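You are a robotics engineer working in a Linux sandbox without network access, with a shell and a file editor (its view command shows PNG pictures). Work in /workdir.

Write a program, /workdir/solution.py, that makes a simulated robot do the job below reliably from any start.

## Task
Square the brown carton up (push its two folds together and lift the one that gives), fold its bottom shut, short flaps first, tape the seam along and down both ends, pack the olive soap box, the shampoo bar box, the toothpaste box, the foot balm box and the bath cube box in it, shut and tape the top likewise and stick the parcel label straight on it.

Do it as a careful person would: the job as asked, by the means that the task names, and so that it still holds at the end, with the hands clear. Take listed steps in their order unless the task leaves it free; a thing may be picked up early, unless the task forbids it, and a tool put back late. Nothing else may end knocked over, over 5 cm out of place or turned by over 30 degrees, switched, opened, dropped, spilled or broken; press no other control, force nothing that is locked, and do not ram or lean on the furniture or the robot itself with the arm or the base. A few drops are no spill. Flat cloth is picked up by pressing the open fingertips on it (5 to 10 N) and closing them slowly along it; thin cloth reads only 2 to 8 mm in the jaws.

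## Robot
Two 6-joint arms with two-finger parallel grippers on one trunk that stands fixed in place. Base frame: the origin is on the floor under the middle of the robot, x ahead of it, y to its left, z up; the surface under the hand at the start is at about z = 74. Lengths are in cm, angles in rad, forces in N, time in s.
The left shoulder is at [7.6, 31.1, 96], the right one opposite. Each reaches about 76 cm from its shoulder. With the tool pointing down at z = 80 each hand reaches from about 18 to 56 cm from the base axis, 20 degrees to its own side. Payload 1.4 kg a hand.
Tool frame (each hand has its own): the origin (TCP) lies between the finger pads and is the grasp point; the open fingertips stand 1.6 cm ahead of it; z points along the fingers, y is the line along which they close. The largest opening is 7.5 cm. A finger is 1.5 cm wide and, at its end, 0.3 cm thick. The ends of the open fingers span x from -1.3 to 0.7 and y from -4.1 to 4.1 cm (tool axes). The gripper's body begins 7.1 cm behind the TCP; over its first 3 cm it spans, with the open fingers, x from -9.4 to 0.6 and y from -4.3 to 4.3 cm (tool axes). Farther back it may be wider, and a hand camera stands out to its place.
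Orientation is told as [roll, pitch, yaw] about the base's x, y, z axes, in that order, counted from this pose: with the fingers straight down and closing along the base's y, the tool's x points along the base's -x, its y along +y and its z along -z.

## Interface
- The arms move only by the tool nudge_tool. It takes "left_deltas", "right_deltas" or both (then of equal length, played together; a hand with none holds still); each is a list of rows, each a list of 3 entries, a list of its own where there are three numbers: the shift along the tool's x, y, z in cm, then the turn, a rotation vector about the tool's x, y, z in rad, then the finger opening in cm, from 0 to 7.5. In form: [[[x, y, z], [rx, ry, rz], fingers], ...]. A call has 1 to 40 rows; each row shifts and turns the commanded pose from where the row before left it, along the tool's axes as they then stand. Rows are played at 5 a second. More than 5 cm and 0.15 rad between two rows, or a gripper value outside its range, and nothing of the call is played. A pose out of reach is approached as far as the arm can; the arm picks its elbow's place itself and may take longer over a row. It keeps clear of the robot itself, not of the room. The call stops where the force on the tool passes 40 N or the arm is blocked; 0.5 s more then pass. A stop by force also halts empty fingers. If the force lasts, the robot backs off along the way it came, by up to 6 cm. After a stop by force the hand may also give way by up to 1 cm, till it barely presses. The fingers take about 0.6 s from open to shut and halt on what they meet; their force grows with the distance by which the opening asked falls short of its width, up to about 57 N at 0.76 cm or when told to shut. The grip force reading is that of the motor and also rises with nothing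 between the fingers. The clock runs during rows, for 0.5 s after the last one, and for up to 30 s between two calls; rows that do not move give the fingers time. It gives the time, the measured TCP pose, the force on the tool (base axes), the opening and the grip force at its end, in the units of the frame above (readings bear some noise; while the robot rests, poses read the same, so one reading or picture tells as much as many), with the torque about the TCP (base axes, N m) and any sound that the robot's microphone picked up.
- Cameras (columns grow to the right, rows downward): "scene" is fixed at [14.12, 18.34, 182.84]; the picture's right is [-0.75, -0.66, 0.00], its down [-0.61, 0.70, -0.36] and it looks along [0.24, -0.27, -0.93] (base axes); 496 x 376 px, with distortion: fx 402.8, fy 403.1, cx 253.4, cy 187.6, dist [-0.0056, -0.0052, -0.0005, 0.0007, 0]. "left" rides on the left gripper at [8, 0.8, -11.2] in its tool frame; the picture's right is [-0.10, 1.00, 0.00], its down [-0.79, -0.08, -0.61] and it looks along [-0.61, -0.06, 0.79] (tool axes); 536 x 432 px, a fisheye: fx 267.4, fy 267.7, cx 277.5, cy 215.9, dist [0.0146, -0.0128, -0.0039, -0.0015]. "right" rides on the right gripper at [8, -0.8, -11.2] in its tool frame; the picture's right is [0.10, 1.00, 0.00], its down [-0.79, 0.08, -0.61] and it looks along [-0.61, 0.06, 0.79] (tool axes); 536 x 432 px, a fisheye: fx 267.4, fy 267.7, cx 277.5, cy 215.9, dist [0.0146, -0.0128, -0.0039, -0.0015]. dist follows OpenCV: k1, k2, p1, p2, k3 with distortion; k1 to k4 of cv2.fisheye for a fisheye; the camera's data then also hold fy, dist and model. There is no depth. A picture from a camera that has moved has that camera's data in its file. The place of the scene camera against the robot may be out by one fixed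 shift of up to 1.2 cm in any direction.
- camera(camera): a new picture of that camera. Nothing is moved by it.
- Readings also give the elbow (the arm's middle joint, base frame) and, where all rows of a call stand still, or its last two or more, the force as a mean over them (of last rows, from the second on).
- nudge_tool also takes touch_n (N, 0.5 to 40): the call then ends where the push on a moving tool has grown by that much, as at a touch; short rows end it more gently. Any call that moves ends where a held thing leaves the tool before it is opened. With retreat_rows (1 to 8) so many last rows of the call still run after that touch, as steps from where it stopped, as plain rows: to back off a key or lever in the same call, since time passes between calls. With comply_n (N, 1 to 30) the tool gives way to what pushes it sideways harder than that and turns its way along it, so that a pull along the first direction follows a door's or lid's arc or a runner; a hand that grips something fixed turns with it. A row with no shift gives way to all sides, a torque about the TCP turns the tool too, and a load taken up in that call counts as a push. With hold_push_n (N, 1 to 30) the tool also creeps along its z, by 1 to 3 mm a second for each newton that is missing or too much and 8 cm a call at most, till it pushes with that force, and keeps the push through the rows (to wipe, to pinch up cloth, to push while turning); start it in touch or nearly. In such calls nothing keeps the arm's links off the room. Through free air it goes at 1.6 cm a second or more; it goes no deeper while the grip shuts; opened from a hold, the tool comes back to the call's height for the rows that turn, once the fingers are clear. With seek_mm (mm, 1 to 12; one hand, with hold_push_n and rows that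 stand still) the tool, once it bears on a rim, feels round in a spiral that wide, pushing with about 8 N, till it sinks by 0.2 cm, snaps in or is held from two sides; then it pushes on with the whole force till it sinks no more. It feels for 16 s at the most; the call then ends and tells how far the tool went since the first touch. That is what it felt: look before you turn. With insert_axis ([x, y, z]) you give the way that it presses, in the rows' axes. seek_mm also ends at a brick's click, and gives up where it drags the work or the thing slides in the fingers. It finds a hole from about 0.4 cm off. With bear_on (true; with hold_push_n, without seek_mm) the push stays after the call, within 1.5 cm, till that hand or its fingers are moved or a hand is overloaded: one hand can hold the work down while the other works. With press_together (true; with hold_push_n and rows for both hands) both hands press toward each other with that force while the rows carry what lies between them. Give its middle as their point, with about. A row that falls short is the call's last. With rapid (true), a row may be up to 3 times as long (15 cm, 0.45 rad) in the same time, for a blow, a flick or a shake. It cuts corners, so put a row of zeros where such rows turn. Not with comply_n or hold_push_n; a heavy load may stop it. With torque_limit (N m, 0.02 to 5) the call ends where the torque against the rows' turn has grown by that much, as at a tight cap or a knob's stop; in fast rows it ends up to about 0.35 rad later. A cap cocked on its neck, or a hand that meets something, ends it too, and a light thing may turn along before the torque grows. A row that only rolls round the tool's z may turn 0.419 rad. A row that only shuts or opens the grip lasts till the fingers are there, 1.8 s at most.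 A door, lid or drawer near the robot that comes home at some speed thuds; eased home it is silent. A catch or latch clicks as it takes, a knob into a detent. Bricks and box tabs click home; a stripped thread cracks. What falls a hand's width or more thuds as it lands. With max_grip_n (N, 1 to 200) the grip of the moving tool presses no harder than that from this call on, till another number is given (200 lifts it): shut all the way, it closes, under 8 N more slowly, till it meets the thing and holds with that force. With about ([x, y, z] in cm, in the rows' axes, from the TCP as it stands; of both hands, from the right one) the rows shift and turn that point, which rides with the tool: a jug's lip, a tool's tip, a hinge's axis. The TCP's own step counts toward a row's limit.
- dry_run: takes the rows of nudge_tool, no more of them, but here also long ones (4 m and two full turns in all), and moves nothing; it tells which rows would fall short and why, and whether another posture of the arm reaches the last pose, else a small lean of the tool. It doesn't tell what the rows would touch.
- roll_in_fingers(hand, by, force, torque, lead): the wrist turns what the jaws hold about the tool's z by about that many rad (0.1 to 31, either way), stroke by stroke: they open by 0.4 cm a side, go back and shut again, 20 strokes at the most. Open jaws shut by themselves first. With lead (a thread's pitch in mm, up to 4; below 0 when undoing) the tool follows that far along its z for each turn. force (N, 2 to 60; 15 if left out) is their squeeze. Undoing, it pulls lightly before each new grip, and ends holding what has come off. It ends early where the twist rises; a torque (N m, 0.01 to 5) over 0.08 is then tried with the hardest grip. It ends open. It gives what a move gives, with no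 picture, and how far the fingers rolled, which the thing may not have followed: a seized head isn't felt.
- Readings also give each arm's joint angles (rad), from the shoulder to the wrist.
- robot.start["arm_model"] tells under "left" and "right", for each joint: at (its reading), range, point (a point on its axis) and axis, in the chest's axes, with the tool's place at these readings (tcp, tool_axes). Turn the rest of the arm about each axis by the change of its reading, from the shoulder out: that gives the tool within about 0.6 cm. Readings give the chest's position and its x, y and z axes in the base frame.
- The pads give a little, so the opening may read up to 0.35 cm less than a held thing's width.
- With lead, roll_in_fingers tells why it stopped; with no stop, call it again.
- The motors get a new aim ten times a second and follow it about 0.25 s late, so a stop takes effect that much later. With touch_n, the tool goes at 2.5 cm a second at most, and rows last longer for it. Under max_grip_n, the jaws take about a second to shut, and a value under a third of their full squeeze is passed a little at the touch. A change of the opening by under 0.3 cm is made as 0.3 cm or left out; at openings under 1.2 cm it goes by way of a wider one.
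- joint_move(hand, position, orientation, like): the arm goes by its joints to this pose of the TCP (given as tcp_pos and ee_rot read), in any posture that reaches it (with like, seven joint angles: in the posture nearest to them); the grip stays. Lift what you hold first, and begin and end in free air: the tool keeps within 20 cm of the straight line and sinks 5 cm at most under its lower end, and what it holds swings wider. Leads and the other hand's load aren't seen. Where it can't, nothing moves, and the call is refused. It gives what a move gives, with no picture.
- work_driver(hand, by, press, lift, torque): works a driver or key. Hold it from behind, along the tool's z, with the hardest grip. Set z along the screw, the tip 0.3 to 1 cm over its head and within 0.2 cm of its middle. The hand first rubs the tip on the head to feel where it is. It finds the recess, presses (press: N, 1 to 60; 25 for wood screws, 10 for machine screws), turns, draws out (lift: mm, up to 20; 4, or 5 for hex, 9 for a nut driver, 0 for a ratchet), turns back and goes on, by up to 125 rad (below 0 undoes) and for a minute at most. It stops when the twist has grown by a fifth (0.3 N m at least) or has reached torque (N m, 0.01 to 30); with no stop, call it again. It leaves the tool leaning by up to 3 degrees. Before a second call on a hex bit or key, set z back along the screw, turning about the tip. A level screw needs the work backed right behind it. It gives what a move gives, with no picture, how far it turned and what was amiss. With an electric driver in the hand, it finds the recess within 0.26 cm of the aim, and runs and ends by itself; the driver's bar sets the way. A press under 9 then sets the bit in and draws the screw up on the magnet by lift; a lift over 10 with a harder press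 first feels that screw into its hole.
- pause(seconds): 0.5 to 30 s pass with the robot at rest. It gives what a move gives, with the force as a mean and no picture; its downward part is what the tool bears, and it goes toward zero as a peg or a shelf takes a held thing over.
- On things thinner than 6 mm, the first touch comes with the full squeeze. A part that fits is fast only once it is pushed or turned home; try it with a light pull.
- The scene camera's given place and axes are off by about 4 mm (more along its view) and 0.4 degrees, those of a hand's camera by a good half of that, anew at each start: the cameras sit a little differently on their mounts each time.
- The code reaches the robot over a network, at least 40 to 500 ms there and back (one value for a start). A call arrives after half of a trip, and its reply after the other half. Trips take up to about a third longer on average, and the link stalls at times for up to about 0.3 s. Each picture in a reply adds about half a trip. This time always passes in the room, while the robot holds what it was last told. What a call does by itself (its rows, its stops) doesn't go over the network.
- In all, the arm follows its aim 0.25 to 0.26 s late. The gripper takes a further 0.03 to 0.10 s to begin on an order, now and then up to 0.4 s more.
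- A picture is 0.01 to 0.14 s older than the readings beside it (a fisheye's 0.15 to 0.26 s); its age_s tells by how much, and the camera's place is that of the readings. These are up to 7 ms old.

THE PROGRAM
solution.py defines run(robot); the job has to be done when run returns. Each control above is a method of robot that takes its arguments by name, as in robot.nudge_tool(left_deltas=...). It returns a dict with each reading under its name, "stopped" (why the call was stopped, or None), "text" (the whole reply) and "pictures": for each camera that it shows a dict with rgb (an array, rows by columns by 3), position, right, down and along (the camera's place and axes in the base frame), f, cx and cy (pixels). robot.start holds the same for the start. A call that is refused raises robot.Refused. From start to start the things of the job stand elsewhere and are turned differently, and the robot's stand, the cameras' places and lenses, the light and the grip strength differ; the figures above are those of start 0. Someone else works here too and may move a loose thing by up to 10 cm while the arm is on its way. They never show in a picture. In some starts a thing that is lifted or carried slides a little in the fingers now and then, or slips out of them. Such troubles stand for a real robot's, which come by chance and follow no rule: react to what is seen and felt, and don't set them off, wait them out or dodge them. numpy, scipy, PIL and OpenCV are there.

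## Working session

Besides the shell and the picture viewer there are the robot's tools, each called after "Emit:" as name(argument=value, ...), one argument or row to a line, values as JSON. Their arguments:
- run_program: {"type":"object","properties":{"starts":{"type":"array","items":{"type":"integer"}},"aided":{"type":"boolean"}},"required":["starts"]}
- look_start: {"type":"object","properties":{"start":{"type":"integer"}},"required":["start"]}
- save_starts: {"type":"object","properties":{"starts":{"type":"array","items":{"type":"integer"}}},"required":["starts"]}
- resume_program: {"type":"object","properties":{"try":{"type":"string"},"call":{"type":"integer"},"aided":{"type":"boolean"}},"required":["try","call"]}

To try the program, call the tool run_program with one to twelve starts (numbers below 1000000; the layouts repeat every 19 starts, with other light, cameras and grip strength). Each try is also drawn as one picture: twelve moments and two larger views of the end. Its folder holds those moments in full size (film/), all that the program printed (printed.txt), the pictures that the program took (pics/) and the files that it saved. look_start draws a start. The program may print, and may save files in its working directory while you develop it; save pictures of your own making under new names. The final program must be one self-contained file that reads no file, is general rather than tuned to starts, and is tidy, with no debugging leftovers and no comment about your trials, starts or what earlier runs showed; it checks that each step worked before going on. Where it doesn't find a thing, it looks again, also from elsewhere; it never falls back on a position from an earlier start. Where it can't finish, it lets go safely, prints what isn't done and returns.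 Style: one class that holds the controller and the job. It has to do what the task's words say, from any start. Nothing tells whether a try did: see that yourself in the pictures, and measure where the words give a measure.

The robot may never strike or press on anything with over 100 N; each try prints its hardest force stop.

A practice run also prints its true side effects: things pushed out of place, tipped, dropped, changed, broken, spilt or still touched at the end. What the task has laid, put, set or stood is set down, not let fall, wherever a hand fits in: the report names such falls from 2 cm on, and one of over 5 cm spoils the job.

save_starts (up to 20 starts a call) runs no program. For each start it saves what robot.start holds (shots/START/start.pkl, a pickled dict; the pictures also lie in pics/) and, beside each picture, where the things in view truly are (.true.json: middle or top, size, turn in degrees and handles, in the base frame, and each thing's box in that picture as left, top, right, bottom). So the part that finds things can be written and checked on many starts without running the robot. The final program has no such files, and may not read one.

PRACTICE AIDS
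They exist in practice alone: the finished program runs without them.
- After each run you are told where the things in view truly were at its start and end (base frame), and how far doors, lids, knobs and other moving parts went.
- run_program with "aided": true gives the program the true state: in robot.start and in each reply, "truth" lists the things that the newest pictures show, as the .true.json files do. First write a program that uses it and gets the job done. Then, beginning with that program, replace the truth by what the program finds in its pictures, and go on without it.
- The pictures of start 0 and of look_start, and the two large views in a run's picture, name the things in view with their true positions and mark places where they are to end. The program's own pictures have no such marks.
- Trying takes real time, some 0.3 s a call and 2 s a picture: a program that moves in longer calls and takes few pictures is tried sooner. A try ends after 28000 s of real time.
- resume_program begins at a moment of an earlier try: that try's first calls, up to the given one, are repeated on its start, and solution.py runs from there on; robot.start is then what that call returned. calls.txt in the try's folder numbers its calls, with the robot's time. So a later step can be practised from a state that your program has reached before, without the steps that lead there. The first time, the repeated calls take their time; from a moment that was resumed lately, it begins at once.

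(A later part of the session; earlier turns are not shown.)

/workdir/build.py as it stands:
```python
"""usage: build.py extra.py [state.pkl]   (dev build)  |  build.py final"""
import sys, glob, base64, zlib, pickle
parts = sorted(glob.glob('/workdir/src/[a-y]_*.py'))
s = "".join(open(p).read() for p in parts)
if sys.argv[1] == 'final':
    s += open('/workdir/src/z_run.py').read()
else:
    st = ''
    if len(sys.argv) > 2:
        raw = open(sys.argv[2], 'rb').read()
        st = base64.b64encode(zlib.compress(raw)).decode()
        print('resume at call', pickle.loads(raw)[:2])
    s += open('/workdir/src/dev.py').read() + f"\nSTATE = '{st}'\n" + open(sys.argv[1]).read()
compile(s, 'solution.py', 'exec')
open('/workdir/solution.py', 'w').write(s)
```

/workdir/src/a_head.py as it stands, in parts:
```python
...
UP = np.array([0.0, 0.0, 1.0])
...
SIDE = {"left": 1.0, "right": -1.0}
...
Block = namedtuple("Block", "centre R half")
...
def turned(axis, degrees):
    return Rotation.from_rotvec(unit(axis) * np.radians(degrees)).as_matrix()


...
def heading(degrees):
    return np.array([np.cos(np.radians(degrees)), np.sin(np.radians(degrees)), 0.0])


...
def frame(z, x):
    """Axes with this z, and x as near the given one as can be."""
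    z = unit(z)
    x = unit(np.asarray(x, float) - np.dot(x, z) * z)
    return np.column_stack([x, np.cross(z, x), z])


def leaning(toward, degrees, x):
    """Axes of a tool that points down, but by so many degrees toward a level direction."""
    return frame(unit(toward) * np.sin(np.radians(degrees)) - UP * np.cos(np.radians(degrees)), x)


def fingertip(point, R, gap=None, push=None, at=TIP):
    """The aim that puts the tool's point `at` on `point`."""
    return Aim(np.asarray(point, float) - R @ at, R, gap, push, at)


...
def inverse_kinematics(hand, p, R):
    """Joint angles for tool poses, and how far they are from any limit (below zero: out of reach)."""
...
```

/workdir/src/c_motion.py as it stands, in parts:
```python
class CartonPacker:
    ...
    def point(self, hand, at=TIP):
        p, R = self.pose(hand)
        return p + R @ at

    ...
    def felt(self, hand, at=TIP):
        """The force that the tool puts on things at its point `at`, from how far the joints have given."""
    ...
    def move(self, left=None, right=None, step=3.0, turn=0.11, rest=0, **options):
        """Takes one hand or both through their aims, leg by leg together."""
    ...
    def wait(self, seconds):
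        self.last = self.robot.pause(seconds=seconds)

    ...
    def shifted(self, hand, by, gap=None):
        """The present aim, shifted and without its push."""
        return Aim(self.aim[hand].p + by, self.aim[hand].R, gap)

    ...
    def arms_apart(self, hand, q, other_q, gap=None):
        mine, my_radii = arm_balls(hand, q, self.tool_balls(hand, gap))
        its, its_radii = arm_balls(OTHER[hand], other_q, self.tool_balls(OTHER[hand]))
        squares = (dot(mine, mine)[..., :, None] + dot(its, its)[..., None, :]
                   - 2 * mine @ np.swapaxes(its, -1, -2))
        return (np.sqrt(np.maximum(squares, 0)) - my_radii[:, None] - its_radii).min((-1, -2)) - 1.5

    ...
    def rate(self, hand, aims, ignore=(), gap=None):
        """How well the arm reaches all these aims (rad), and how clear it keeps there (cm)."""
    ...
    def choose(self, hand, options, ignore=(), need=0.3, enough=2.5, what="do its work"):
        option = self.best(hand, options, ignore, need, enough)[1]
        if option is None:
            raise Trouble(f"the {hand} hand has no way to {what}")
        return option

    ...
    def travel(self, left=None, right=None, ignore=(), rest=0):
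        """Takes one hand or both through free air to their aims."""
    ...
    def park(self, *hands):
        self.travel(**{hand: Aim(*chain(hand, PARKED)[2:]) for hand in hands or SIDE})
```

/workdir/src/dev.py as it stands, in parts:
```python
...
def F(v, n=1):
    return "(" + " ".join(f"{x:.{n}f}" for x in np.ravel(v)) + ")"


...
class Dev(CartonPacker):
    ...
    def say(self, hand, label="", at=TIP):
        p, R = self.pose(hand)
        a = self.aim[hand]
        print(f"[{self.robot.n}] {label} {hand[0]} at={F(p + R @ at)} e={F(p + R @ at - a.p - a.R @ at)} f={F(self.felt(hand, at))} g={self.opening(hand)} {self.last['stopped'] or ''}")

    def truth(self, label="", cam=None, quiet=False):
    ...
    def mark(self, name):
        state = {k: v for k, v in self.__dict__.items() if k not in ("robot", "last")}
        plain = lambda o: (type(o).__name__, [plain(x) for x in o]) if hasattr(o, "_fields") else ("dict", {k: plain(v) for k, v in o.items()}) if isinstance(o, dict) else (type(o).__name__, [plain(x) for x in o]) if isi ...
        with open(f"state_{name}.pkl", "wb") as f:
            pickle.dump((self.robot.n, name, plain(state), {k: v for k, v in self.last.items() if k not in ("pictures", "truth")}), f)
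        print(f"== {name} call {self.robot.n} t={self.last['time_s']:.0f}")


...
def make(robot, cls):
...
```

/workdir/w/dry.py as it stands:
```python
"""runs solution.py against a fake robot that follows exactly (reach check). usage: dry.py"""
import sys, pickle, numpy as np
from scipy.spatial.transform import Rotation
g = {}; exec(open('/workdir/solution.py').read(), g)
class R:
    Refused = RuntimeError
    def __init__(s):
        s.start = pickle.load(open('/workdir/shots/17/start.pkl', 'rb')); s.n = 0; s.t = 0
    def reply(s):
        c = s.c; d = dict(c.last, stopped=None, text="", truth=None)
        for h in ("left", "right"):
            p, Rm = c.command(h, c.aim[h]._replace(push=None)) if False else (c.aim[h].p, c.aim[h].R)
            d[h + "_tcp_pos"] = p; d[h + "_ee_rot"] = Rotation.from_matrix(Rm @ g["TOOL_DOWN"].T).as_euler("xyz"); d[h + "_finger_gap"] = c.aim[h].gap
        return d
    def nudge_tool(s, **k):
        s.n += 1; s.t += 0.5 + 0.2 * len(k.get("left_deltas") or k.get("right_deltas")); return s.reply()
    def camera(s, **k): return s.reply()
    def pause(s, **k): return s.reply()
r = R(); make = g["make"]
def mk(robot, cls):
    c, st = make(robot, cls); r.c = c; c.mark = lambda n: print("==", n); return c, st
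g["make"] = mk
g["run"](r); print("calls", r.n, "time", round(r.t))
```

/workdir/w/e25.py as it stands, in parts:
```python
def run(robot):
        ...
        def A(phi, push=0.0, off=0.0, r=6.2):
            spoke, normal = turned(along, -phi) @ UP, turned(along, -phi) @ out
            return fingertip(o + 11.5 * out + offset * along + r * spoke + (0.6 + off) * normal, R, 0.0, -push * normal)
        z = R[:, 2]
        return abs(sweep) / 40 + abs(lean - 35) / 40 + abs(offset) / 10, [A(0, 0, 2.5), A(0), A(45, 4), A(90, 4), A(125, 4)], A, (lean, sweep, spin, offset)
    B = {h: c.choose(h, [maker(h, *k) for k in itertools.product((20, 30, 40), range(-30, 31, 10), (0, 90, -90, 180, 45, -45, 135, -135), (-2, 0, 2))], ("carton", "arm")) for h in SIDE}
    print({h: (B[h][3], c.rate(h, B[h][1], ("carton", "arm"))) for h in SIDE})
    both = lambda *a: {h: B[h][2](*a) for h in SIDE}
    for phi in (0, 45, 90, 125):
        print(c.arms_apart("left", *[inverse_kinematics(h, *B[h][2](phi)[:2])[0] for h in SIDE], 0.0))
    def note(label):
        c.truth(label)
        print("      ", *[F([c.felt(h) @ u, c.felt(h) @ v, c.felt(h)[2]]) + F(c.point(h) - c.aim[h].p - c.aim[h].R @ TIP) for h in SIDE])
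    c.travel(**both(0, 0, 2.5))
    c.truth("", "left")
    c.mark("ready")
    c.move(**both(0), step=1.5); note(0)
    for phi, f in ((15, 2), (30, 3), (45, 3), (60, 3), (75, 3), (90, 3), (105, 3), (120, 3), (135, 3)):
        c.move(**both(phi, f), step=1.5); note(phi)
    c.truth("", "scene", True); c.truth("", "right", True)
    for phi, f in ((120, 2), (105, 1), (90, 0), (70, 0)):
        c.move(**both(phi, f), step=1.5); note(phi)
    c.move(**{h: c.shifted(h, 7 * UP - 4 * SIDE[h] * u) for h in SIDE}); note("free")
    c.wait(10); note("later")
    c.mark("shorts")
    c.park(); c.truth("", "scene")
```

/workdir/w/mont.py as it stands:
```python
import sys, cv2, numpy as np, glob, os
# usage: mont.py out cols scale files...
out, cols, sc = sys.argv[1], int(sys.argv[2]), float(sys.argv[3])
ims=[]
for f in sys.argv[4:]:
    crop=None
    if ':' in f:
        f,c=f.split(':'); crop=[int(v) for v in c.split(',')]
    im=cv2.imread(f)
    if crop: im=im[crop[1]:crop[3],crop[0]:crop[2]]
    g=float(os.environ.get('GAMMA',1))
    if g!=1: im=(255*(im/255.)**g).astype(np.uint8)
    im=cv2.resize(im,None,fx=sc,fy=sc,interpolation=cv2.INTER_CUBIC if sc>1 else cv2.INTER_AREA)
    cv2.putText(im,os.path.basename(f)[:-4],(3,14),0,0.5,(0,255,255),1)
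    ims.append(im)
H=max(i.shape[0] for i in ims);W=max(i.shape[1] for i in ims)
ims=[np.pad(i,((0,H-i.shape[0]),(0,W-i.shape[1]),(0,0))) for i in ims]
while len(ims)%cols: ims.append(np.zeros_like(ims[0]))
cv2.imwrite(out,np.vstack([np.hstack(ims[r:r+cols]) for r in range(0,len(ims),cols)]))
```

View /workdir/w/m.png

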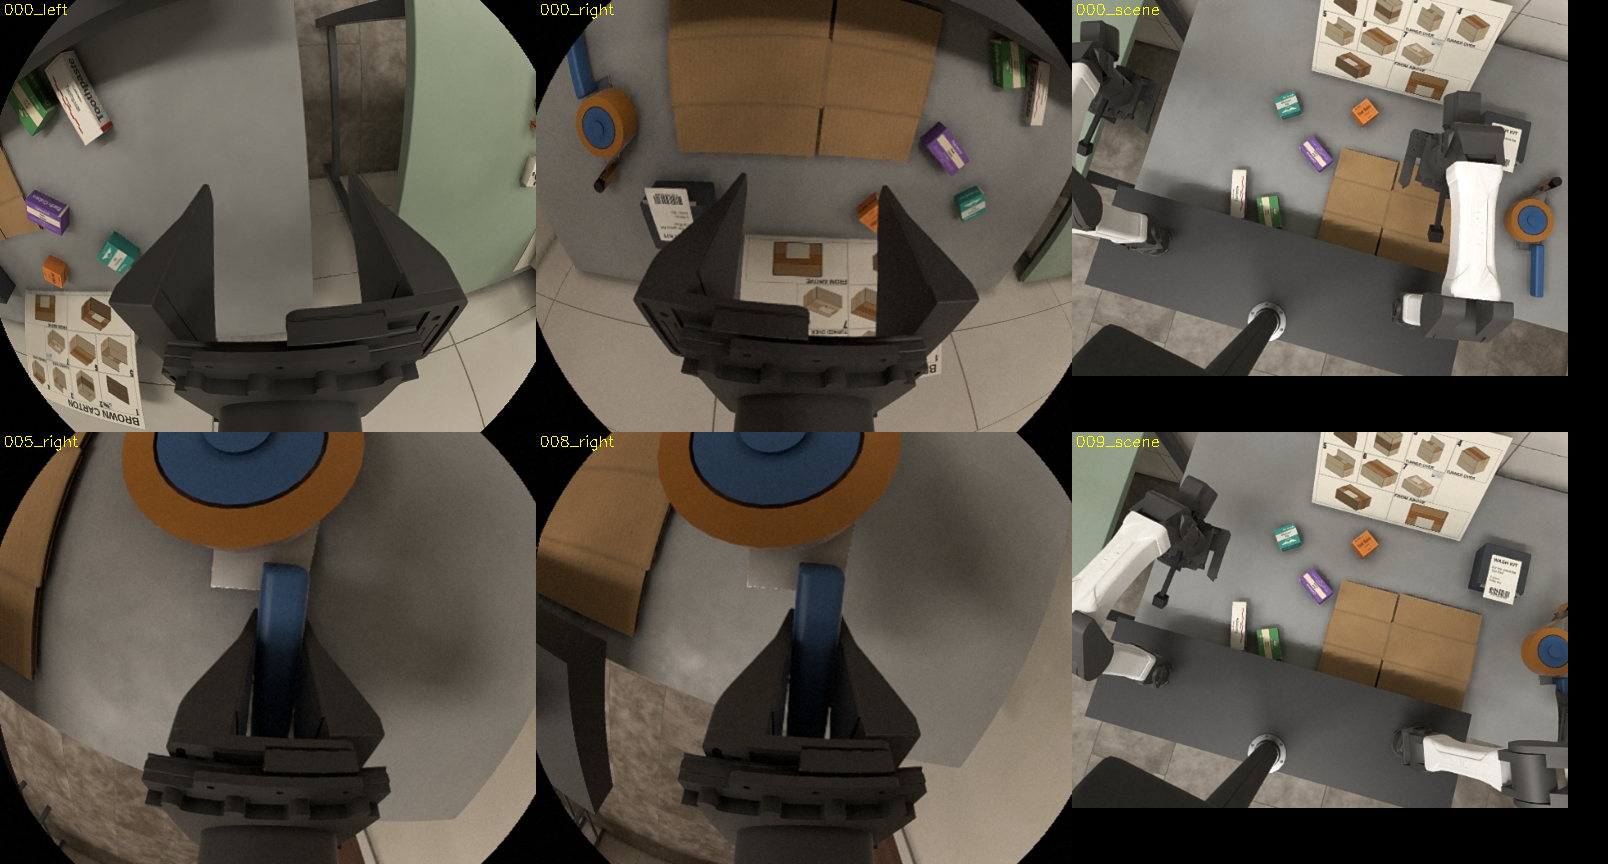

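```bash
cd /workdir; P=runs/008_start18/pics; python3 w/mont.py w/m.png 3 1 $P/015_left.png $P/021_left.png $P/028_left.png $P/033_left.png $P/036_left.png $P/038_left.png; grep -n -i "gun" runs/008_start18/printed.txt | head -5
```

```text
9:{'name': 'blue tape gun', 'centre': [31.4, -58.5, 88.1], 'size': [30.7, 12.5, 5.8], 'yaw': 16.0, 'tilt': 1, 'foot_top_z': [85.0, 91.3], 'handles': [[22.9, -62.8, 88.3]]}
14:{'name': 'blue tape gun', 'centre': [52.5, -30.8, 98.7], 'size': [30.7, 12.5, 5.8], 'yaw': -67.0, 'tilt': 94, 'foot_top_z': [82.0, 115.4], 'handles': [[51.0, -26.3, 106.9]]} [ 51.9 -30.7  98.4]
26:{'name': 'blue tape gun', 'centre': [51.7, -25.6, 96.8], 'size': [30.7, 12.5, 5.8], 'yaw': 88.0, 'tilt': 94, 'foot_top_z': [80.2, 113.3], 'handles': [[51.2, -26.4, 106.2]]} ['olive soap box', 'inside', 'shampoo bar box', 'toothpaste box', 'foot balm box', 'parcel label', 'blue tape gun', 'left top flap', 'front top flap', 'left wall', 'left bottom flap', 'back top flap', 'front bottom flap', 'back wall', 'leaflet', 'right wall']
```

View /workdir/w/m.png

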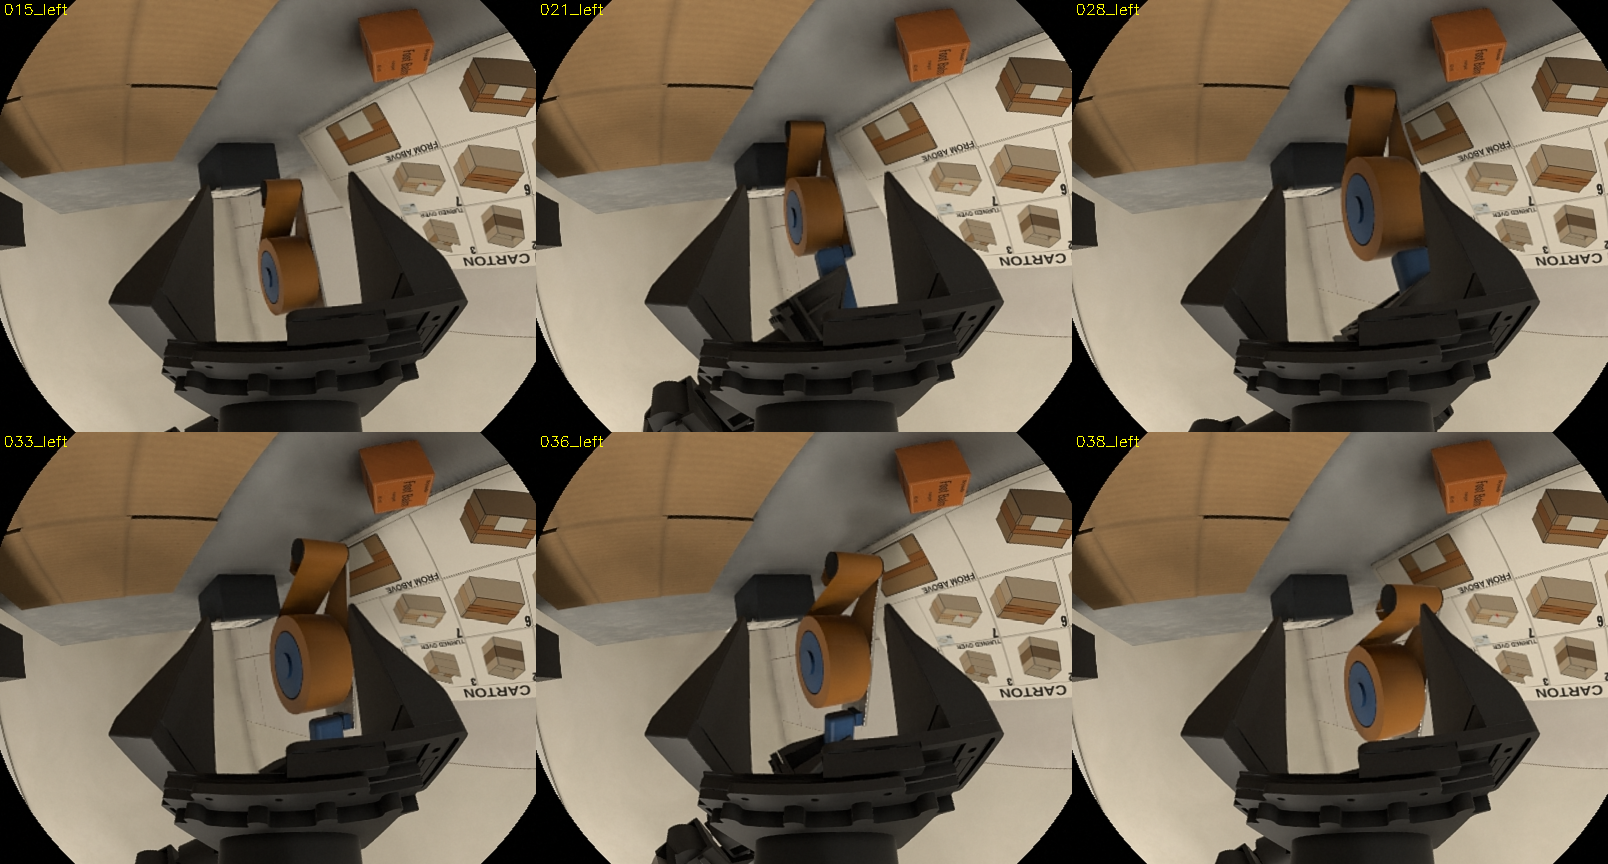

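```bash
cd /workdir; cat > w/e26.py <<'E'

def run(robot):
    c, stage = make(robot, Dev)
    t = c.T["brown carton"]
    u = heading(t["yaw"]); v = np.cross(UP, u)
    o = np.array(t["centre"][:2] + [92.2]) + 8.17 * v
    c.site = (o, u)
    Y = turned(UP, t["yaw"])
    c.blocks["carton"] = [Block(np.array([*o[:2], 87.05]), Y, np.array([11.85, 8.35, 13.05]))]
    c.blocks["long"] = [Block(np.array([*o[:2], 83.0]), Y, np.array([11.85, 8.35, 8]))]
    def spot(out, phi, x, r, off):
        along = np.cross(UP, out)
        spoke, normal = turned(along, -phi) @ UP, turned(along, -phi) @ out
        return o + 8.0 * out + x * u + r * spoke + (0.35 + off) * normal, normal
    def L(slant, lean):
        def A(phi, push=0.0, off=0.0):
            R = turned(u, -lean * (1 - phi / 90)) @ leaning(u, slant, -u)
            p, n = spot(v, phi, -7.5, 5.8, off)
            return fingertip(p, R, 4.5, -push * n, np.array([0.4, 2.25 * np.sign(R[:, 1] @ v), 1.6]))
        return abs(slant - 30) / 40 + abs(lean) / 40, [A(0, 0, 2.2), A(0), A(45, 6), A(90, 15)], A, (slant, lean)
    def Rr(lean, sweep, spin):
        R = turned(-v, sweep) @ leaning(v, lean, -v) @ turned(UP, spin)
        def A(phi, push=0.0, off=0.0):
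            p, n = spot(-v, phi, np.interp(phi, [30, 90], [-6.5, 1]), np.interp(phi, [30, 90], [6.2, 5.2]), off + 0.2)
            return fingertip(p, R, 0.0, -push * n)
        return abs(lean - 35) / 40 + abs(sweep - 15) / 60, [A(0, 0, 2.5), A(0), A(45, 6), A(90, 10)], A, (lean, sweep, spin)
    bl = c.choose("left", [L(s, l) for s in (20, 30, 40) for l in (0, 10)], ("carton", "arm"))
    br = c.choose("right", [Rr(*k) for k in itertools.product((25, 35, 45), (-30, -15, 0, 15, 30), (0, 90, -90))], ("carton", "arm"))
    print(bl[3], c.rate("left", bl[1], ("carton", "arm")), br[3], c.rate("right", br[1], ("carton", "arm")), F(br[1][0].R[:, 2], 2))
    A, B = bl[2], br[2]
    c.aim["right"] = c.aim["right"]._replace(gap=0.0)
    for a, b in ((0, 0), (30, 30), (33, 70), (60, 90), (90, 90)):
        print(c.arms_apart("left", inverse_kinematics("left", *A(a)[:2])[0], inverse_kinematics("right", *B(b)[:2])[0], 4.5))
    def note(label):
        c.truth(label)
        print("      ", *[F([(f := c.felt(h, c.aim[h].at)) @ u, f @ v, f[2]]) + F(c.point(h, c.aim[h].at) - c.aim[h].p - c.aim[h].R @ c.aim[h].at) for h in SIDE])
    first = A(0, 0, 2.2)
    c.travel(left=first._replace(p=first.p + 4.5 * UP), right=B(0, 0, 2.5))
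    c.move(left=first, step=2)
    c.truth("", "right")
    c.move(left=A(0), right=B(0), step=1.5); note(0)
    for a, fa, b, fb in ((10, 3, 10, 3), (20, 5, 20, 5), (30, 6, 30, 6), (32, 6, 50, 7), (34, 6, 70, 8), (55, 7, 88, 10), (75, 8, 90, 10), (90, 15, 90, 10)):
        c.move(left=A(a, fa), right=B(b, fb), step=1.5); note((a, b))
    c.truth("", "scene", True)
    c.move(right=[B(90, 0), c.shifted("right", 6 * UP + 3 * u)], step=1.5); note("right off")
    c.truth("", "right", True)
    c.park("right"); c.truth("", "scene")
    c.mark("held")
E
python3 build.py w/e26.py runs/046_start17/state_shorts.pkl; python3 w/dry.py | head -8
```

```text
resume at call (68, 'shorts')
(30, 0) (np.float64(0.5470282340369981), np.float64(1.609807621135306)) (35, 15, 90) (np.float64(0.45043808934528373), np.float64(1.508333196609786)) (0.59 0.14 -0.79)
9.177926821210576
3.1243963629037115
1.3125551202419792
0.9330502551251905
-0.4728089348696245
       (0.0 -0.0 -0.0)(0.0 0.0 0.0) (-0.0 0.0 -0.0)(-0.0 0.0 -0.0)
       (-0.0 -3.0 -0.5)(0.0 0.0 0.0) (-0.0 3.0 -0.5)(-0.0 0.0 -0.0)
```

```bash
cd /workdir; sed -i 's/\[-6.5, 1\]/[-6.5, 3]/' w/e26.py; python3 build.py w/e26.py runs/046_start17/state_shorts.pkl; python3 w/dry.py | head -7
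```

```text
resume at call (68, 'shorts')
(30, 0) (np.float64(0.5470282340369981), np.float64(1.609807621135306)) (35, 15, 90) (np.float64(0.45043808934528373), np.float64(1.508333196609786)) (0.59 0.14 -0.79)
9.177926821210576
3.1243963629037115
1.721072385127934
2.4316748027242876
1.3886151565808293
       (0.0 -0.0 -0.0)(0.0 0.0 0.0) (-0.0 0.0 -0.0)(-0.0 0.0 -0.0)
```

Emit:
resume_program(
  try="046_start17",
  call=68,
  aided=true,
)

```text
start 17: the program ran to its end; ended at 134 s after 18 calls; force stops 0; side effects: kit carton left bottom is still touched; kit carton back bottom is still touched; picture: runs/047_start17/film.png
truly, at the start (base frame, cm): brown carton middle [44.0, -7.0, 74.2], turned -90.0 degrees; olive soap box middle [37.2, 25.6, 75.5], turned -82.0 degrees; brown carton inside top [39.5, -7.0, 82.3], turned -90.0 degrees; shampoo bar box middle [47.0, 14.9, 75.5], turned 52.0 degrees; toothpaste box middle [51.0, 26.6, 75.5], turned 82.0 degrees; foot balm box middle [61.7, 2.4, 75.8], turned -160.0 degrees; bath cube box middle [64.6, 19.1, 75.6], turned -110.0 degrees; parcel label middle [66.0, -35.0, 81.5], turned -90.0 degrees; brown carton front bottom flap middle [34.9, -7.0, 74.2], turned to 0.0 degrees (shut 90.0, open 0.0); brown carton left bottom flap middle [35.3, -3.5, 74.8], turned to 0.0 degrees (shut 90.0, open 0.0); brown carton back bottom flap middle [34.9, -23.0, 75.1], turned to 0.0 degrees (shut 90.0, open 0.0); brown carton left wall middle [44.0, -3.5, 74.8], turned to 2.0 degrees (shut 90.0, open 0.0); brown carton back wall middle [44.0, -23.0, 75.1], turned to 178.0 degrees (shut 90.0, open 0.0); brown carton front top flap middle [53.1, -7.0, 74.2], turned to 0.0 degrees (shut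 90.0, open 0.0); brown carton left top flap middle [52.7, -3.5, 74.8], turned to 0.0 degrees (shut 90.0, open 0.0); brown carton back top flap middle [53.1, -23.0, 75.1], turned to 0.0 degrees (shut 90.0, open 0.0)
truly, at the end (base frame, cm): brown carton middle [40.8, -16.7, 87.1], turned -28.0 degrees; olive soap box middle [37.2, 25.6, 75.5], turned -82.0 degrees; brown carton inside top [44.7, -9.5, 91.6], turned -28.0 degrees; shampoo bar box middle [47.0, 14.9, 75.5], turned 52.0 degrees; toothpaste box middle [51.0, 26.6, 75.5], turned 82.0 degrees; foot balm box middle [61.7, 2.4, 75.8], turned -160.0 degrees; bath cube box middle [64.6, 19.1, 75.6], turned -110.0 degrees; parcel label middle [66.0, -35.0, 81.5], turned -90.0 degrees; brown carton left bottom flap middle [38.0, -5.9, 91.3], turned to 96.5 degrees (shut 90.0, open 0.0); brown carton left wall middle [34.4, -3.9, 87.1], turned to 90.1 degrees (shut 90.0, open 0.0); brown carton back bottom flap middle [48.4, -2.6, 96.2], turned to 5.9 degrees (shut 90.0, open 0.0); brown carton back wall middle [48.6, -2.3, 87.1], turned to 89.9 degrees (shut 90.0, open 0.0); brown carton left top flap middle [34.4, -4.0, 78.4], turned to -0.0 degrees (shut 90.0, open 0.0); brown carton front bottom flap middle [40.9, -16.6, 96.3], turned to 1.4 degrees (shut 90.0, open 0.0); brown carton back top flap middle [48.8, -1.9, 78.0], turned to -6.2 degrees (shut 90.0, open 0.0); brown carton right bottom flap middle [51.6, -13.2, 93.1], turned to 71.2 degrees (shut 90.0, open 0.0)
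truly, parts that move: brown carton front bottom flap turns from 90 (shut) to 0 (open) degrees: 0 at the start, 0 to 7.6 on the way, 1.4 at the end; brown carton left bottom flap turns from 90 (shut) to 0 (open) degrees: 0 at the start, -1.4 to 134.8 on the way, 96.5 at the end; brown carton back bottom flap turns from 90 (shut) to 0 (open) degrees: 0 at the start, 0 to 7.6 on the way, 5.9 at the end; brown carton left wall turns from 90 (shut) to 0 (open) degrees: 2 at the start, 2 to 90.4 on the way, 90.1 at the end; brown carton back wall turns from 90 (shut) to 0 (open) degrees: 178 at the start, 89.6 to 178 on the way, 89.9 at the end; brown carton front top flap turns from 90 (shut) to 0 (open) degrees: 0 at the start, -1.5 to 2.7 on the way, 2.7 at the end; brown carton left top flap turns from 90 (shut) to 0 (open) degrees: 0 at the start, 0 to 0 on the way, -0 at the end; brown carton back top flap turns from 90 (shut) to 0 (open) degrees: 0 at the start, -6.2 to 1.7 on the way, -6.2 at the end
(30, 0) (np.float64(0.5470282340369981), np.float64(1.609807621135306)) (35, 15, 90) (np.float64(0.45043808934528373), np.float64(1.508333196609786)) (0.59 0.14 -0.79)
9.177926821210576
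3.1243963629037115
1.721072385127934
2.4316748027242876
1.3886151565808293
  T72  wall=90 bbf=1 btf=2 lbf=70 rbf=72 ([35.8, -12.0, 87.1], -56.0, 90) 
  T73 0 wall=89 bbf=1 lbf=70 rbf=72 ([35.7, -12.1, 87.1], -56.0, 90) 
       (-0.4 0.0 0.6)(0.0 0.2 -0.2) (-0.3 0.3 -0.0)(-0.1 -0.2 -0.1)
  T74 (10, 10) wall=90 bbf=7 fbf=7 lbf=70 rbf=72 ([35.6, -12.2, 87.1], -56.0, 90) 
       (-0.5 -3.1 0.5)(0.1 0.3 -0.3) (-0.2 3.9 -1.2)(-0.2 -0.3 -0.1)
  T75 (20, 20) wall=90 bbf=7 fbf=8 ftf=-1 lbf=70 rbf=72 ([36.0, -11.9, 87.1], -56.0, 90) 
       (-0.1 -6.7 -0.6)(1.1 1.1 -0.2) (-0.4 8.2 -4.8)(-0.7 -0.5 0.0)
  T76 (30, 30) wall=90 bbf=8 fbf=7 ftf=-1 lbf=70 rbf=72 ([36.2, -11.8, 87.1], -55.0, 90) 
       (0.1 -9.1 -2.2)(2.0 1.8 0.1) (-0.2 9.0 -4.7)(-1.5 -1.2 -1.1)
  T77 (32, 50) wall=90 bbf=8 fbf=7 ftf=-2 lbf=70 rbf=72 ([37.3, -12.4, 87.1], -51.0, 90) 
       (0.1 -9.2 -2.3)(2.1 1.9 0.1) (1.3 10.0 -7.2)(-3.5 -1.3 -2.3)
  T78 (34, 70) wall=90 bbf=8 fbf=4 ftf=1 lbf=70 rbf=72 ([38.0, -13.7, 87.1], -46.0, 90) 
       (0.3 -8.1 -2.9)(1.5 1.4 0.1) (0.7 7.0 -5.2)(-4.6 -2.4 -4.1)
  T79 (55, 88) wall=90 bbf=8 fbf=7 ftf=2 lbf=70 rbf=72 ([38.5, -15.1, 87.1], -40.0, 90) 
       (1.1 -7.2 -6.6)(1.7 1.7 0.5) (0.5 4.8 -6.1)(-5.9 -2.9 -5.0)
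  T80 (75, 90) wall=90 bbf=8 fbf=7 ftf=3 lbf=70 rbf=72 ([38.5, -15.3, 87.1], -39.0, 90) 
       (0.9 -6.9 -7.2)(2.1 2.6 0.1) (0.5 4.1 -5.0)(-6.2 -3.1 -5.3)
  T81 (90, 90) wall=90 bbf=8 fbf=7 ftf=3 lbf=93 rbf=72 ([38.5, -15.3, 87.1], -39.0, 90) 
       (0.6 -5.2 -12.5)(1.9 3.5 -0.8) (0.5 4.2 -4.9)(-6.2 -3.1 -5.4)
  T83 right off wall=90 bbf=7 btf=-4 fbf=5 lbf=100 rbf=71 ([41.8, -15.8, 87.2], -27.0, 90) 
       (0.5 -4.7 -12.2)(1.6 3.5 -1.0) (-1.2 3.0 3.4)(-2.3 -1.8 -2.9)
  T86  wall=90 bbf=6 btf=-6 fbf=1 lbf=97 rbf=71 ([40.8, -16.7, 87.1], -28.0, 90) 
== held call 86 t=134
```

```bash
cd /workdir
cat > w/e27.py <<'E'

def run(robot):
    c, stage = make(robot, Dev)
    t = c.T["brown carton"]
    u = heading(t["yaw"]); v = np.cross(UP, u)
    o = np.array(t["centre"][:2] + [91.8]) + 8.17 * v
    R = frame(-UP, -v)
    h = o + 11.5 * u - 4.0 * v
    P = lambda a, b, gap, push=None: fingertip(h - (a - gap / 2) * u - b * UP, R, gap, push)
    print(c.rate("right", [P(5.5, -10, 7.5), P(5.5, 3, 7.5)], ("carton", "long")))
    c.travel(right=P(5.5, -10, 7.5))
    c.move(right=P(5.5, -3, 7.5)); c.truth("", "right")
    for hold in (0.5, 0.5, 25):
        c.move(right=[P(5.5, 0, 7.5, -2 * UP), P(5.5, 3.3, 7.5, -3 * UP)], step=1.5); c.truth("down")
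        for a, gap in ((4, 4.8), (2.5, 3.0), (1.4, 1.8), (0.7, 1.2)):
            c.move(right=P(a, 3.3, gap, -2 * UP), step=1, rest=2, max_grip_n=25); c.truth(gap); c.say("right")
        c.wait(hold)
        c.move(right=[P(3, 3.3, 4.5), P(5.5, 3, 7.5), P(5.5, -4, 7.5)], step=1.5); c.truth("free")
    c.truth("", "right")
E
python3 build.py w/e27.py runs/046_start17/state_shorts.pkl; python3 w/dry.py | head -3
```

```text
resume at call (68, 'shorts')
(np.float64(-0.43615332376308147), -99.0)Traceback (most recent call last):
  File "/workdir/w/dry.py", line 23, in <module>
    g["run"](r); print("calls", r.n, "time", round(r.t))
    ~~~~~~~~^^^
  File "<string>", line 669, in run
  File "<string>", line 434, in travel
Trouble: the right arm does not reach far enough
```

Emit:
resume_program(
  try="046_start17",
  call=68,
  aided=true,
)

```text
start 17: the program crashed; ended at 109 s after 0 calls; force stops 0; side effects: none; picture: runs/048_start17/film.png
truly, at the start (base frame, cm): brown carton middle [44.0, -7.0, 74.2], turned -90.0 degrees; olive soap box middle [37.2, 25.6, 75.5], turned -82.0 degrees; brown carton inside top [39.5, -7.0, 82.3], turned -90.0 degrees; shampoo bar box middle [47.0, 14.9, 75.5], turned 52.0 degrees; toothpaste box middle [51.0, 26.6, 75.5], turned 82.0 degrees; foot balm box middle [61.7, 2.4, 75.8], turned -160.0 degrees; bath cube box middle [64.6, 19.1, 75.6], turned -110.0 degrees; parcel label middle [66.0, -35.0, 81.5], turned -90.0 degrees; brown carton front bottom flap middle [34.9, -7.0, 74.2], turned to 0.0 degrees (shut 90.0, open 0.0); brown carton left bottom flap middle [35.3, -3.5, 74.8], turned to 0.0 degrees (shut 90.0, open 0.0); brown carton back bottom flap middle [34.9, -23.0, 75.1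], turned to 0.0 degrees (shut 90.0, open 0.0); brown carton left wall middle [44.0, -3.5, 74.8], turned to 2.0 degrees (shut 90.0, open 0.0); brown carton back wall middle [44.0, -23.0, 75.1], turned to 178.0 degrees (shut 90.0, open 0.0); brown carton front top flap middle [53.1, -7.0, 74.2], turned to 0.0 degrees (shut 90.0, open 0.0); brown carton left top flap middle [52.7, -3.5, 74.8], turned to 0.0 degrees (shut 90.0, open 0.0); brown carton back top flap middle [53.1, -23.0, 75.1], turned to 0.0 degrees (shut 90.0, open 0.0)
truly, at the end (base frame, cm): brown carton middle [35.8, -12.0, 87.1], turned -56.0 degrees; olive soap box middle [37.2, 25.6, 75.5], turned -82.0 degrees; brown carton inside top [42.6, -7.5, 91.6], turned -56.0 degrees; shampoo bar box middle [47.0, 14.9, 75.5], turned 52.0 degrees; toothpaste box middle [51.0, 26.6, 75.5], turned 82.0 degrees; foot balm box middle [61.7, 2.4, 75.8], turned -160.0 degrees; bath cube box middle [64.6, 19.1, 75.6], turned -110.0 degrees; parcel label middle [66.0, -35.0, 81.5], turned -90.0 degrees; brown carton right bottom flap middle [46.9, -14.0, 93.1], turned to 71.5 degrees (shut 90.0, open 0.0); brown carton left bottom flap middle [38.3, -0.9, 93.2], turned to 69.8 degrees (shut 90.0, open 0.0); brown carton back bottom flap middle [49.3, -3.0, 96.3], turned to 1.2 degrees (shut 90.0, open 0.0); brown carton front bottom flap middle [35.8, -12.0, 96.3], turned to 0.2 degrees (shut 90.0, open 0.0); brown carton right wall middle [49.1, -17.2, 87.1], turned to 90.1 degrees (shut 90.0, open 0.0); brown carton left wall middle [36.2, 2.3, 87.1], turned to 90.1 degrees (shut 90.0, open 0.0); brown carton back wall middle [49.4, -3.0, 87.1], turned to 89.9 degrees (shut 90.0, open 0.0); brown carton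 right top flap middle [49.0, -17.2, 78.4], turned to -0.0 degrees (shut 90.0, open 0.0)
truly, parts that move: brown carton front bottom flap turns from 90 (shut) to 0 (open) degrees: 0 at the start, 0 to 0.2 on the way, 0.2 at the end; brown carton left bottom flap turns from 90 (shut) to 0 (open) degrees: 0 at the start, 0 to 69.8 on the way, 69.8 at the end; brown carton back bottom flap turns from 90 (shut) to 0 (open) degrees: 0 at the start, 0 to 1.2 on the way, 1.2 at the end; brown carton left wall turns from 90 (shut) to 0 (open) degrees: 2 at the start, 2 to 90.1 on the way, 90.1 at the end; brown carton back wall turns from 90 (shut) to 0 (open) degrees: 178 at the start, 89.9 to 178 on the way, 89.9 at the end; brown carton front top flap turns from 90 (shut) to 0 (open) degrees: 0 at the start, 0 to 0 on the way, 0 at the end; brown carton left top flap turns from 90 (shut) to 0 (open) degrees: 0 at the start, 0 to 0 on the way, 0 at the end; brown carton back top flap turns from 90 (shut) to 0 (open) degrees: 0 at the start, 0 to 0 on the way, 0 at the end
(np.float64(-0.43615332376308147), -99.0)
Traceback (most recent call last):
  File "solution.py", line 669, in run
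    c.travel(right=P(5.5, -10, 7.5))
    ~~~~~~~~^^^^^^^^^^^^^^^^^^^^^^^^
  File "solution.py", line 434, in travel
    raise Trouble(f"the {hand} arm does not reach far enough")
<run_path>.Trouble: the right arm does not reach far enough
```

```bash
cd /workdir; python3 - <<'E'
s=open('w/e27.py').read()
s=s.replace("- b * UP, R, gap","- b * UP, leaning(v, np.interp(b, [-10, 0, 3], [25, 8, 0]), -v), gap")
open('w/e27.py','w').write(s)
E
python3 build.py w/e27.py runs/046_start17/state_shorts.pkl; python3 w/dry.py | sed -n '1p;$p'
```

```text
resume at call (68, 'shorts')
(np.float64(0.2558259900174824), np.float64(5.2747145683396734))
calls 20 time 27
```

Emit:
resume_program(
  try="046_start17",
  call=68,
  aided=true,
)

```text
start 17: the program ran to its end; ended at 168 s after 25 calls; force stops 0; side effects: none; picture: runs/049_start17/film.png
truly, at the start (base frame, cm): brown carton middle [44.0, -7.0, 74.2], turned -90.0 degrees; olive soap box middle [37.2, 25.6, 75.5], turned -82.0 degrees; brown carton inside top [39.5, -7.0, 82.3], turned -90.0 degrees; shampoo bar box middle [47.0, 14.9, 75.5], turned 52.0 degrees; toothpaste box middle [51.0, 26.6, 75.5], turned 82.0 degrees; foot balm box middle [61.7, 2.4, 75.8], turned -160.0 degrees; bath cube box middle [64.6, 19.1, 75.6], turned -110.0 degrees; parcel label middle [66.0, -35.0, 81.5], turned -90.0 degrees; brown carton front bottom flap middle [34.9, -7.0, 74.2], turned to 0.0 degrees (shut 90.0, open 0.0); brown carton left bottom flap middle [35.3, -3.5, 74.8], turned to 0.0 degrees (shut 90.0, open 0.0); brown carton back bottom flap middle [34.9, -23.0, 75.1], turned to 0.0 degrees (shut 90.0, open 0.0); brown carton left wall middle [44.0, -3.5, 74.8], turned to 2.0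 degrees (shut 90.0, open 0.0); brown carton back wall middle [44.0, -23.0, 75.1], turned to 178.0 degrees (shut 90.0, open 0.0); brown carton front top flap middle [53.1, -7.0, 74.2], turned to 0.0 degrees (shut 90.0, open 0.0); brown carton left top flap middle [52.7, -3.5, 74.8], turned to 0.0 degrees (shut 90.0, open 0.0); brown carton back top flap middle [53.1, -23.0, 75.1], turned to 0.0 degrees (shut 90.0, open 0.0)
truly, at the end (base frame, cm): brown carton middle [35.2, -12.8, 87.1], turned -51.0 degrees; olive soap box middle [37.2, 25.6, 75.5], turned -82.0 degrees; brown carton inside top [41.5, -7.6, 91.6], turned -51.0 degrees; shampoo bar box middle [47.0, 14.9, 75.5], turned 52.0 degrees; toothpaste box middle [51.0, 26.6, 75.5], turned 82.0 degrees; foot balm box middle [61.7, 2.4, 75.8], turned -160.0 degrees; bath cube box middle [64.6, 19.1, 75.6], turned -110.0 degrees; parcel label middle [66.0, -35.0, 81.5], turned -90.0 degrees; brown carton right bottom flap middle [46.9, -13.8, 90.4], turned to 111.0 degrees (shut 90.0, open 0.0); brown carton left bottom flap middle [36.6, -1.9, 93.2], turned to 69.6 degrees (shut 90.0, open 0.0); brown carton front bottom flap middle [35.2, -12.8, 96.3], turned to -0.0 degrees (shut 90.0, open 0.0); brown carton right wall middle [49.2, -16.9, 87.1], turned to 87.4 degrees (shut 90.0, open 0.0); brown carton back bottom flap middle [48.2, -3.0, 96.3], turned to 1.2 degrees (shut 90.0, open 0.0); brown carton left wall middle [34.3, 1.2, 87.1], turned to 87.4 degrees (shut 90.0, open 0.0); brown carton back wall middle [48.3, -2.9, 87.1], turned to 92.6 degrees (shut 90.0, open 0.0); brown carton right top flap middle [49.2, -16.9, 78.4], turned to -0.0 degrees (shut 90.0, open 0.0)
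truly, parts that move: brown carton front bottom flap turns from 90 (shut) to 0 (open) degrees: 0 at the start, 0 to 0.2 on the way, -0 at the end; brown carton left bottom flap turns from 90 (shut) to 0 (open) degrees: 0 at the start, 0 to 69.8 on the way, 69.6 at the end; brown carton back bottom flap turns from 90 (shut) to 0 (open) degrees: 0 at the start, 0 to 1.2 on the way, 1.2 at the end; brown carton left wall turns from 90 (shut) to 0 (open) degrees: 2 at the start, 2 to 90.1 on the way, 87.4 at the end; brown carton back wall turns from 90 (shut) to 0 (open) degrees: 178 at the start, 89.9 to 178 on the way, 92.6 at the end; brown carton front top flap turns from 90 (shut) to 0 (open) degrees: 0 at the start, 0 to 0.5 on the way, 0.5 at the end; brown carton left top flap turns from 90 (shut) to 0 (open) degrees: 0 at the start, 0 to 0 on the way, -0 at the end; brown carton back top flap turns from 90 (shut) to 0 (open) degrees: 0 at the start, 0 to 0 on the way, 0 at the end
5 1.8 wall=89 bbf=1 lbf=70 rbf=158 ([35.1, -12.3, 87.1], -53.0, 90) 
[75]  r at=(45.1 -18.6 88.5) e=(0.0 -0.0 -0.0) f=(0.0 0.0 0.0) g=1.76 stopped in row 3 (right hand): the held thing left the tool; the commanded pose is now the measured one
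  T76 1.2 wall=89 bbf=1 lbf=70 rbf=168 ([35.0, -12.3, 87.1], -52.0, 90) 
[76]  r at=(45.3 -18.9 88.4) e=(0.0 -0.0 0.0) f=(0.0 0.0 0.0) g=1.09 stopped in row 3 (right hand): the held thing left the tool; the commanded pose is now the measured one
  T78 free wall=89 bbf=1 lbf=70 rbf=94 ([35.4, -13.3, 87.1], -51.0, 90) 
  T79 down wall=89 bbf=1 lbf=70 rbf=123 ([35.4, -13.2, 87.1], -51.0, 90) 
  T80 4.8 wall=88 bbf=1 lbf=70 rbf=129 ([35.4, -13.2, 87.1], -51.0, 90) 
[80]  r at=(44.7 -17.8 88.1) e=(-0.1 0.0 -0.4) f=(0.1 -0.2 -0.6) g=5.19 
  T81 3.0 wall=88 bbf=1 lbf=70 rbf=146 ([35.1, -12.5, 87.1], -51.0, 90) 
[81]  r at=(45.0 -18.1 88.2) e=(-0.2 0.3 -0.3) f=(0.1 -0.4 -1.0) g=2.97 
  T82 1.8 wall=88 bbf=1 lbf=70 rbf=160 ([34.9, -12.4, 87.1], -51.0, 90) 
[82]  r at=(45.2 -18.6 88.2) e=(0.0 0.0 -0.0) f=(0.0 0.0 0.0) g=1.69 stopped in row 3 (right hand): the held thing left the tool; the commanded pose is now the measured one
  T83 1.2 wall=88 bbf=1 lbf=70 rbf=169 ([35.0, -12.4, 87.1], -51.0, 90) 
[83]  r at=(45.4 -18.8 88.2) e=(-0.0 -0.0 0.0) f=(0.0 0.0 0.0) g=1.11 stopped in row 3 (right hand): the held thing left the tool; the commanded pose is now the measured one
  T85 free wall=88 bbf=1 lbf=70 rbf=107 ([34.9, -12.7, 87.1], -50.0, 90) 
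  T86 down wall=88 bbf=1 lbf=70 rbf=127 ([34.9, -12.6, 87.1], -50.0, 90) 
  T87 4.8 wall=88 bbf=1 lbf=70 rbf=132 ([35.2, -13.1, 87.1], -50.0, 90) 
[87]  r at=(44.7 -17.9 88.3) e=(-0.1 -0.1 -0.2) f=(0.1 -0.2 -1.2) g=4.59 
  T88 3.0 wall=87 bbf=1 lbf=70 rbf=146 ([34.9, -12.5, 87.1], -51.0, 90) 
[88]  r at=(44.8 -18.1 88.3) e=(-0.3 0.3 -0.2) f=(0.3 -0.3 -1.3) g=2.85 
  T89 1.8 wall=87 bbf=1 lbf=70 rbf=159 ([34.9, -12.4, 87.1], -51.0, 90) 
[89]  r at=(45.0 -18.5 88.3) e=(-0.0 0.0 -0.0) f=(0.0 0.0 0.0) g=1.79 stopped in row 3 (right hand): the held thing left the tool; the commanded pose is now the measured one
  T90 1.2 wall=87 bbf=1 lbf=70 rbf=168 ([35.0, -12.4, 87.1], -51.0, 90) 
[90]  r at=(45.4 -18.8 88.3) e=(-0.0 0.0 -0.0) f=(0.0 0.0 0.0) g=1.12 stopped in row 3 (right hand): the held thing left the tool; the commanded pose is now the measured one
  T92 free wall=87 bbf=1 lbf=70 rbf=111 ([35.2, -12.8, 87.1], -51.0, 90) 
  T93  wall=87 bbf=1 lbf=70 rbf=111 ([35.2, -12.8, 87.1], -51.0, 90)
```

```bash
cd /workdir; head -12 runs/049_start17/printed.txt | cut -c1-150
python3 - <<'E'
s=open('w/e25.py').read()
i=s.index("    c.travel(**both(0, 0, 2.5))")
s=s[:i]+'''    c.move(**both(0), step=1.5)
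    c.move(**{h: [B[h][2](phi, 4) for phi in (15, 30, 50, 70, 90, 110)] for h in SIDE}, step=1.5)
    for top, hold in ((136, 5), (136, 0.5), (136, 10), (136, 25), (147, 0.5), (147, 8)):
        c.move(**{h: [B[h][2](phi, 3) for phi in (110, 125, top)] for h in SIDE}, step=1.5)
        c.truth((top, hold)); c.wait(hold); c.truth("")
        c.move(**{h: [B[h][2](phi, 0) for phi in (120, 100, 70)] for h in SIDE}, step=2); c.truth("free")
    c.wait(20); c.truth("later")
    c.move(**{h: c.shifted(h, 7 * UP - 4 * SIDE[h] * u) for h in SIDE})
    c.mark("shorts")
'''
s=s.replace("    for phi in (0, 45, 90, 125):\n        print(c.arms_apart(\"left\", *[inverse_kinematics(h, *B[h][2](phi)[:2])[0] for h in SIDE], 0.0))\n","")
open('w/e28.py','w').write(s)
E
python3 build.py w/e28.py runs/046_start17/state_ready.pkl; python3 w/dry.py | sed -n '1p;$p'
```

```text
(np.float64(0.2558259900174824), np.float64(5.2747145683396734))
  T71  wall=90 bbf=1 lbf=70 rbf=72 ([35.8, -12.0, 87.1], -56.0, 90) 
  T72 down wall=90 bbf=1 lbf=70 rbf=124 ([35.8, -12.0, 87.1], -56.0, 90) 
  T73 4.8 wall=90 bbf=1 lbf=70 rbf=128 ([35.8, -12.7, 87.1], -54.0, 90) 
[73]  r at=(44.7 -17.9 88.5) e=(-0.1 0.0 -0.0) f=(0.3 -0.2 -2.1) g=4.91 
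  T74 3.0 wall=90 bbf=1 lbf=70 rbf=141 ([35.4, -12.4, 87.1], -53.0, 90) 
[74]  r at=(44.9 -18.3 88.4) e=(-0.2 0.1 -0.1) f=(0.2 -0.0 -1.8) g=3.17 
  T75 1.8 wall=89 bbf=1 lbf=70 rbf=158 ([35.1, -12.3, 87.1], -53.0, 90) 
[75]  r at=(45.1 -18.6 88.5) e=(0.0 -0.0 -0.0) f=(0.0 0.0 0.0) g=1.76 stopped in row 3 (right hand): the held thing left the tool; the commanded pose 
  T76 1.2 wall=89 bbf=1 lbf=70 rbf=168 ([35.0, -12.3, 87.1], -52.0, 90) 
[76]  r at=(45.3 -18.9 88.4) e=(0.0 -0.0 0.0) f=(0.0 0.0 0.0) g=1.09 stopped in row 3 (right hand): the held thing left the tool; the commanded pose i
  T78 free wall=89 bbf=1 lbf=70 rbf=94 ([35.4, -13.3, 87.1], -51.0, 90) 
resume at call (50, 'ready')
{'left': ((30, 0, 0, 0), (np.float64(0.6806312370555359), np.float64(3.0699999999999945))), 'right': ((30, 30, 45, 2), (np.float64(0.20830661122132232), np.float64(1.8920231608191056)))}
calls 15 time 28
```

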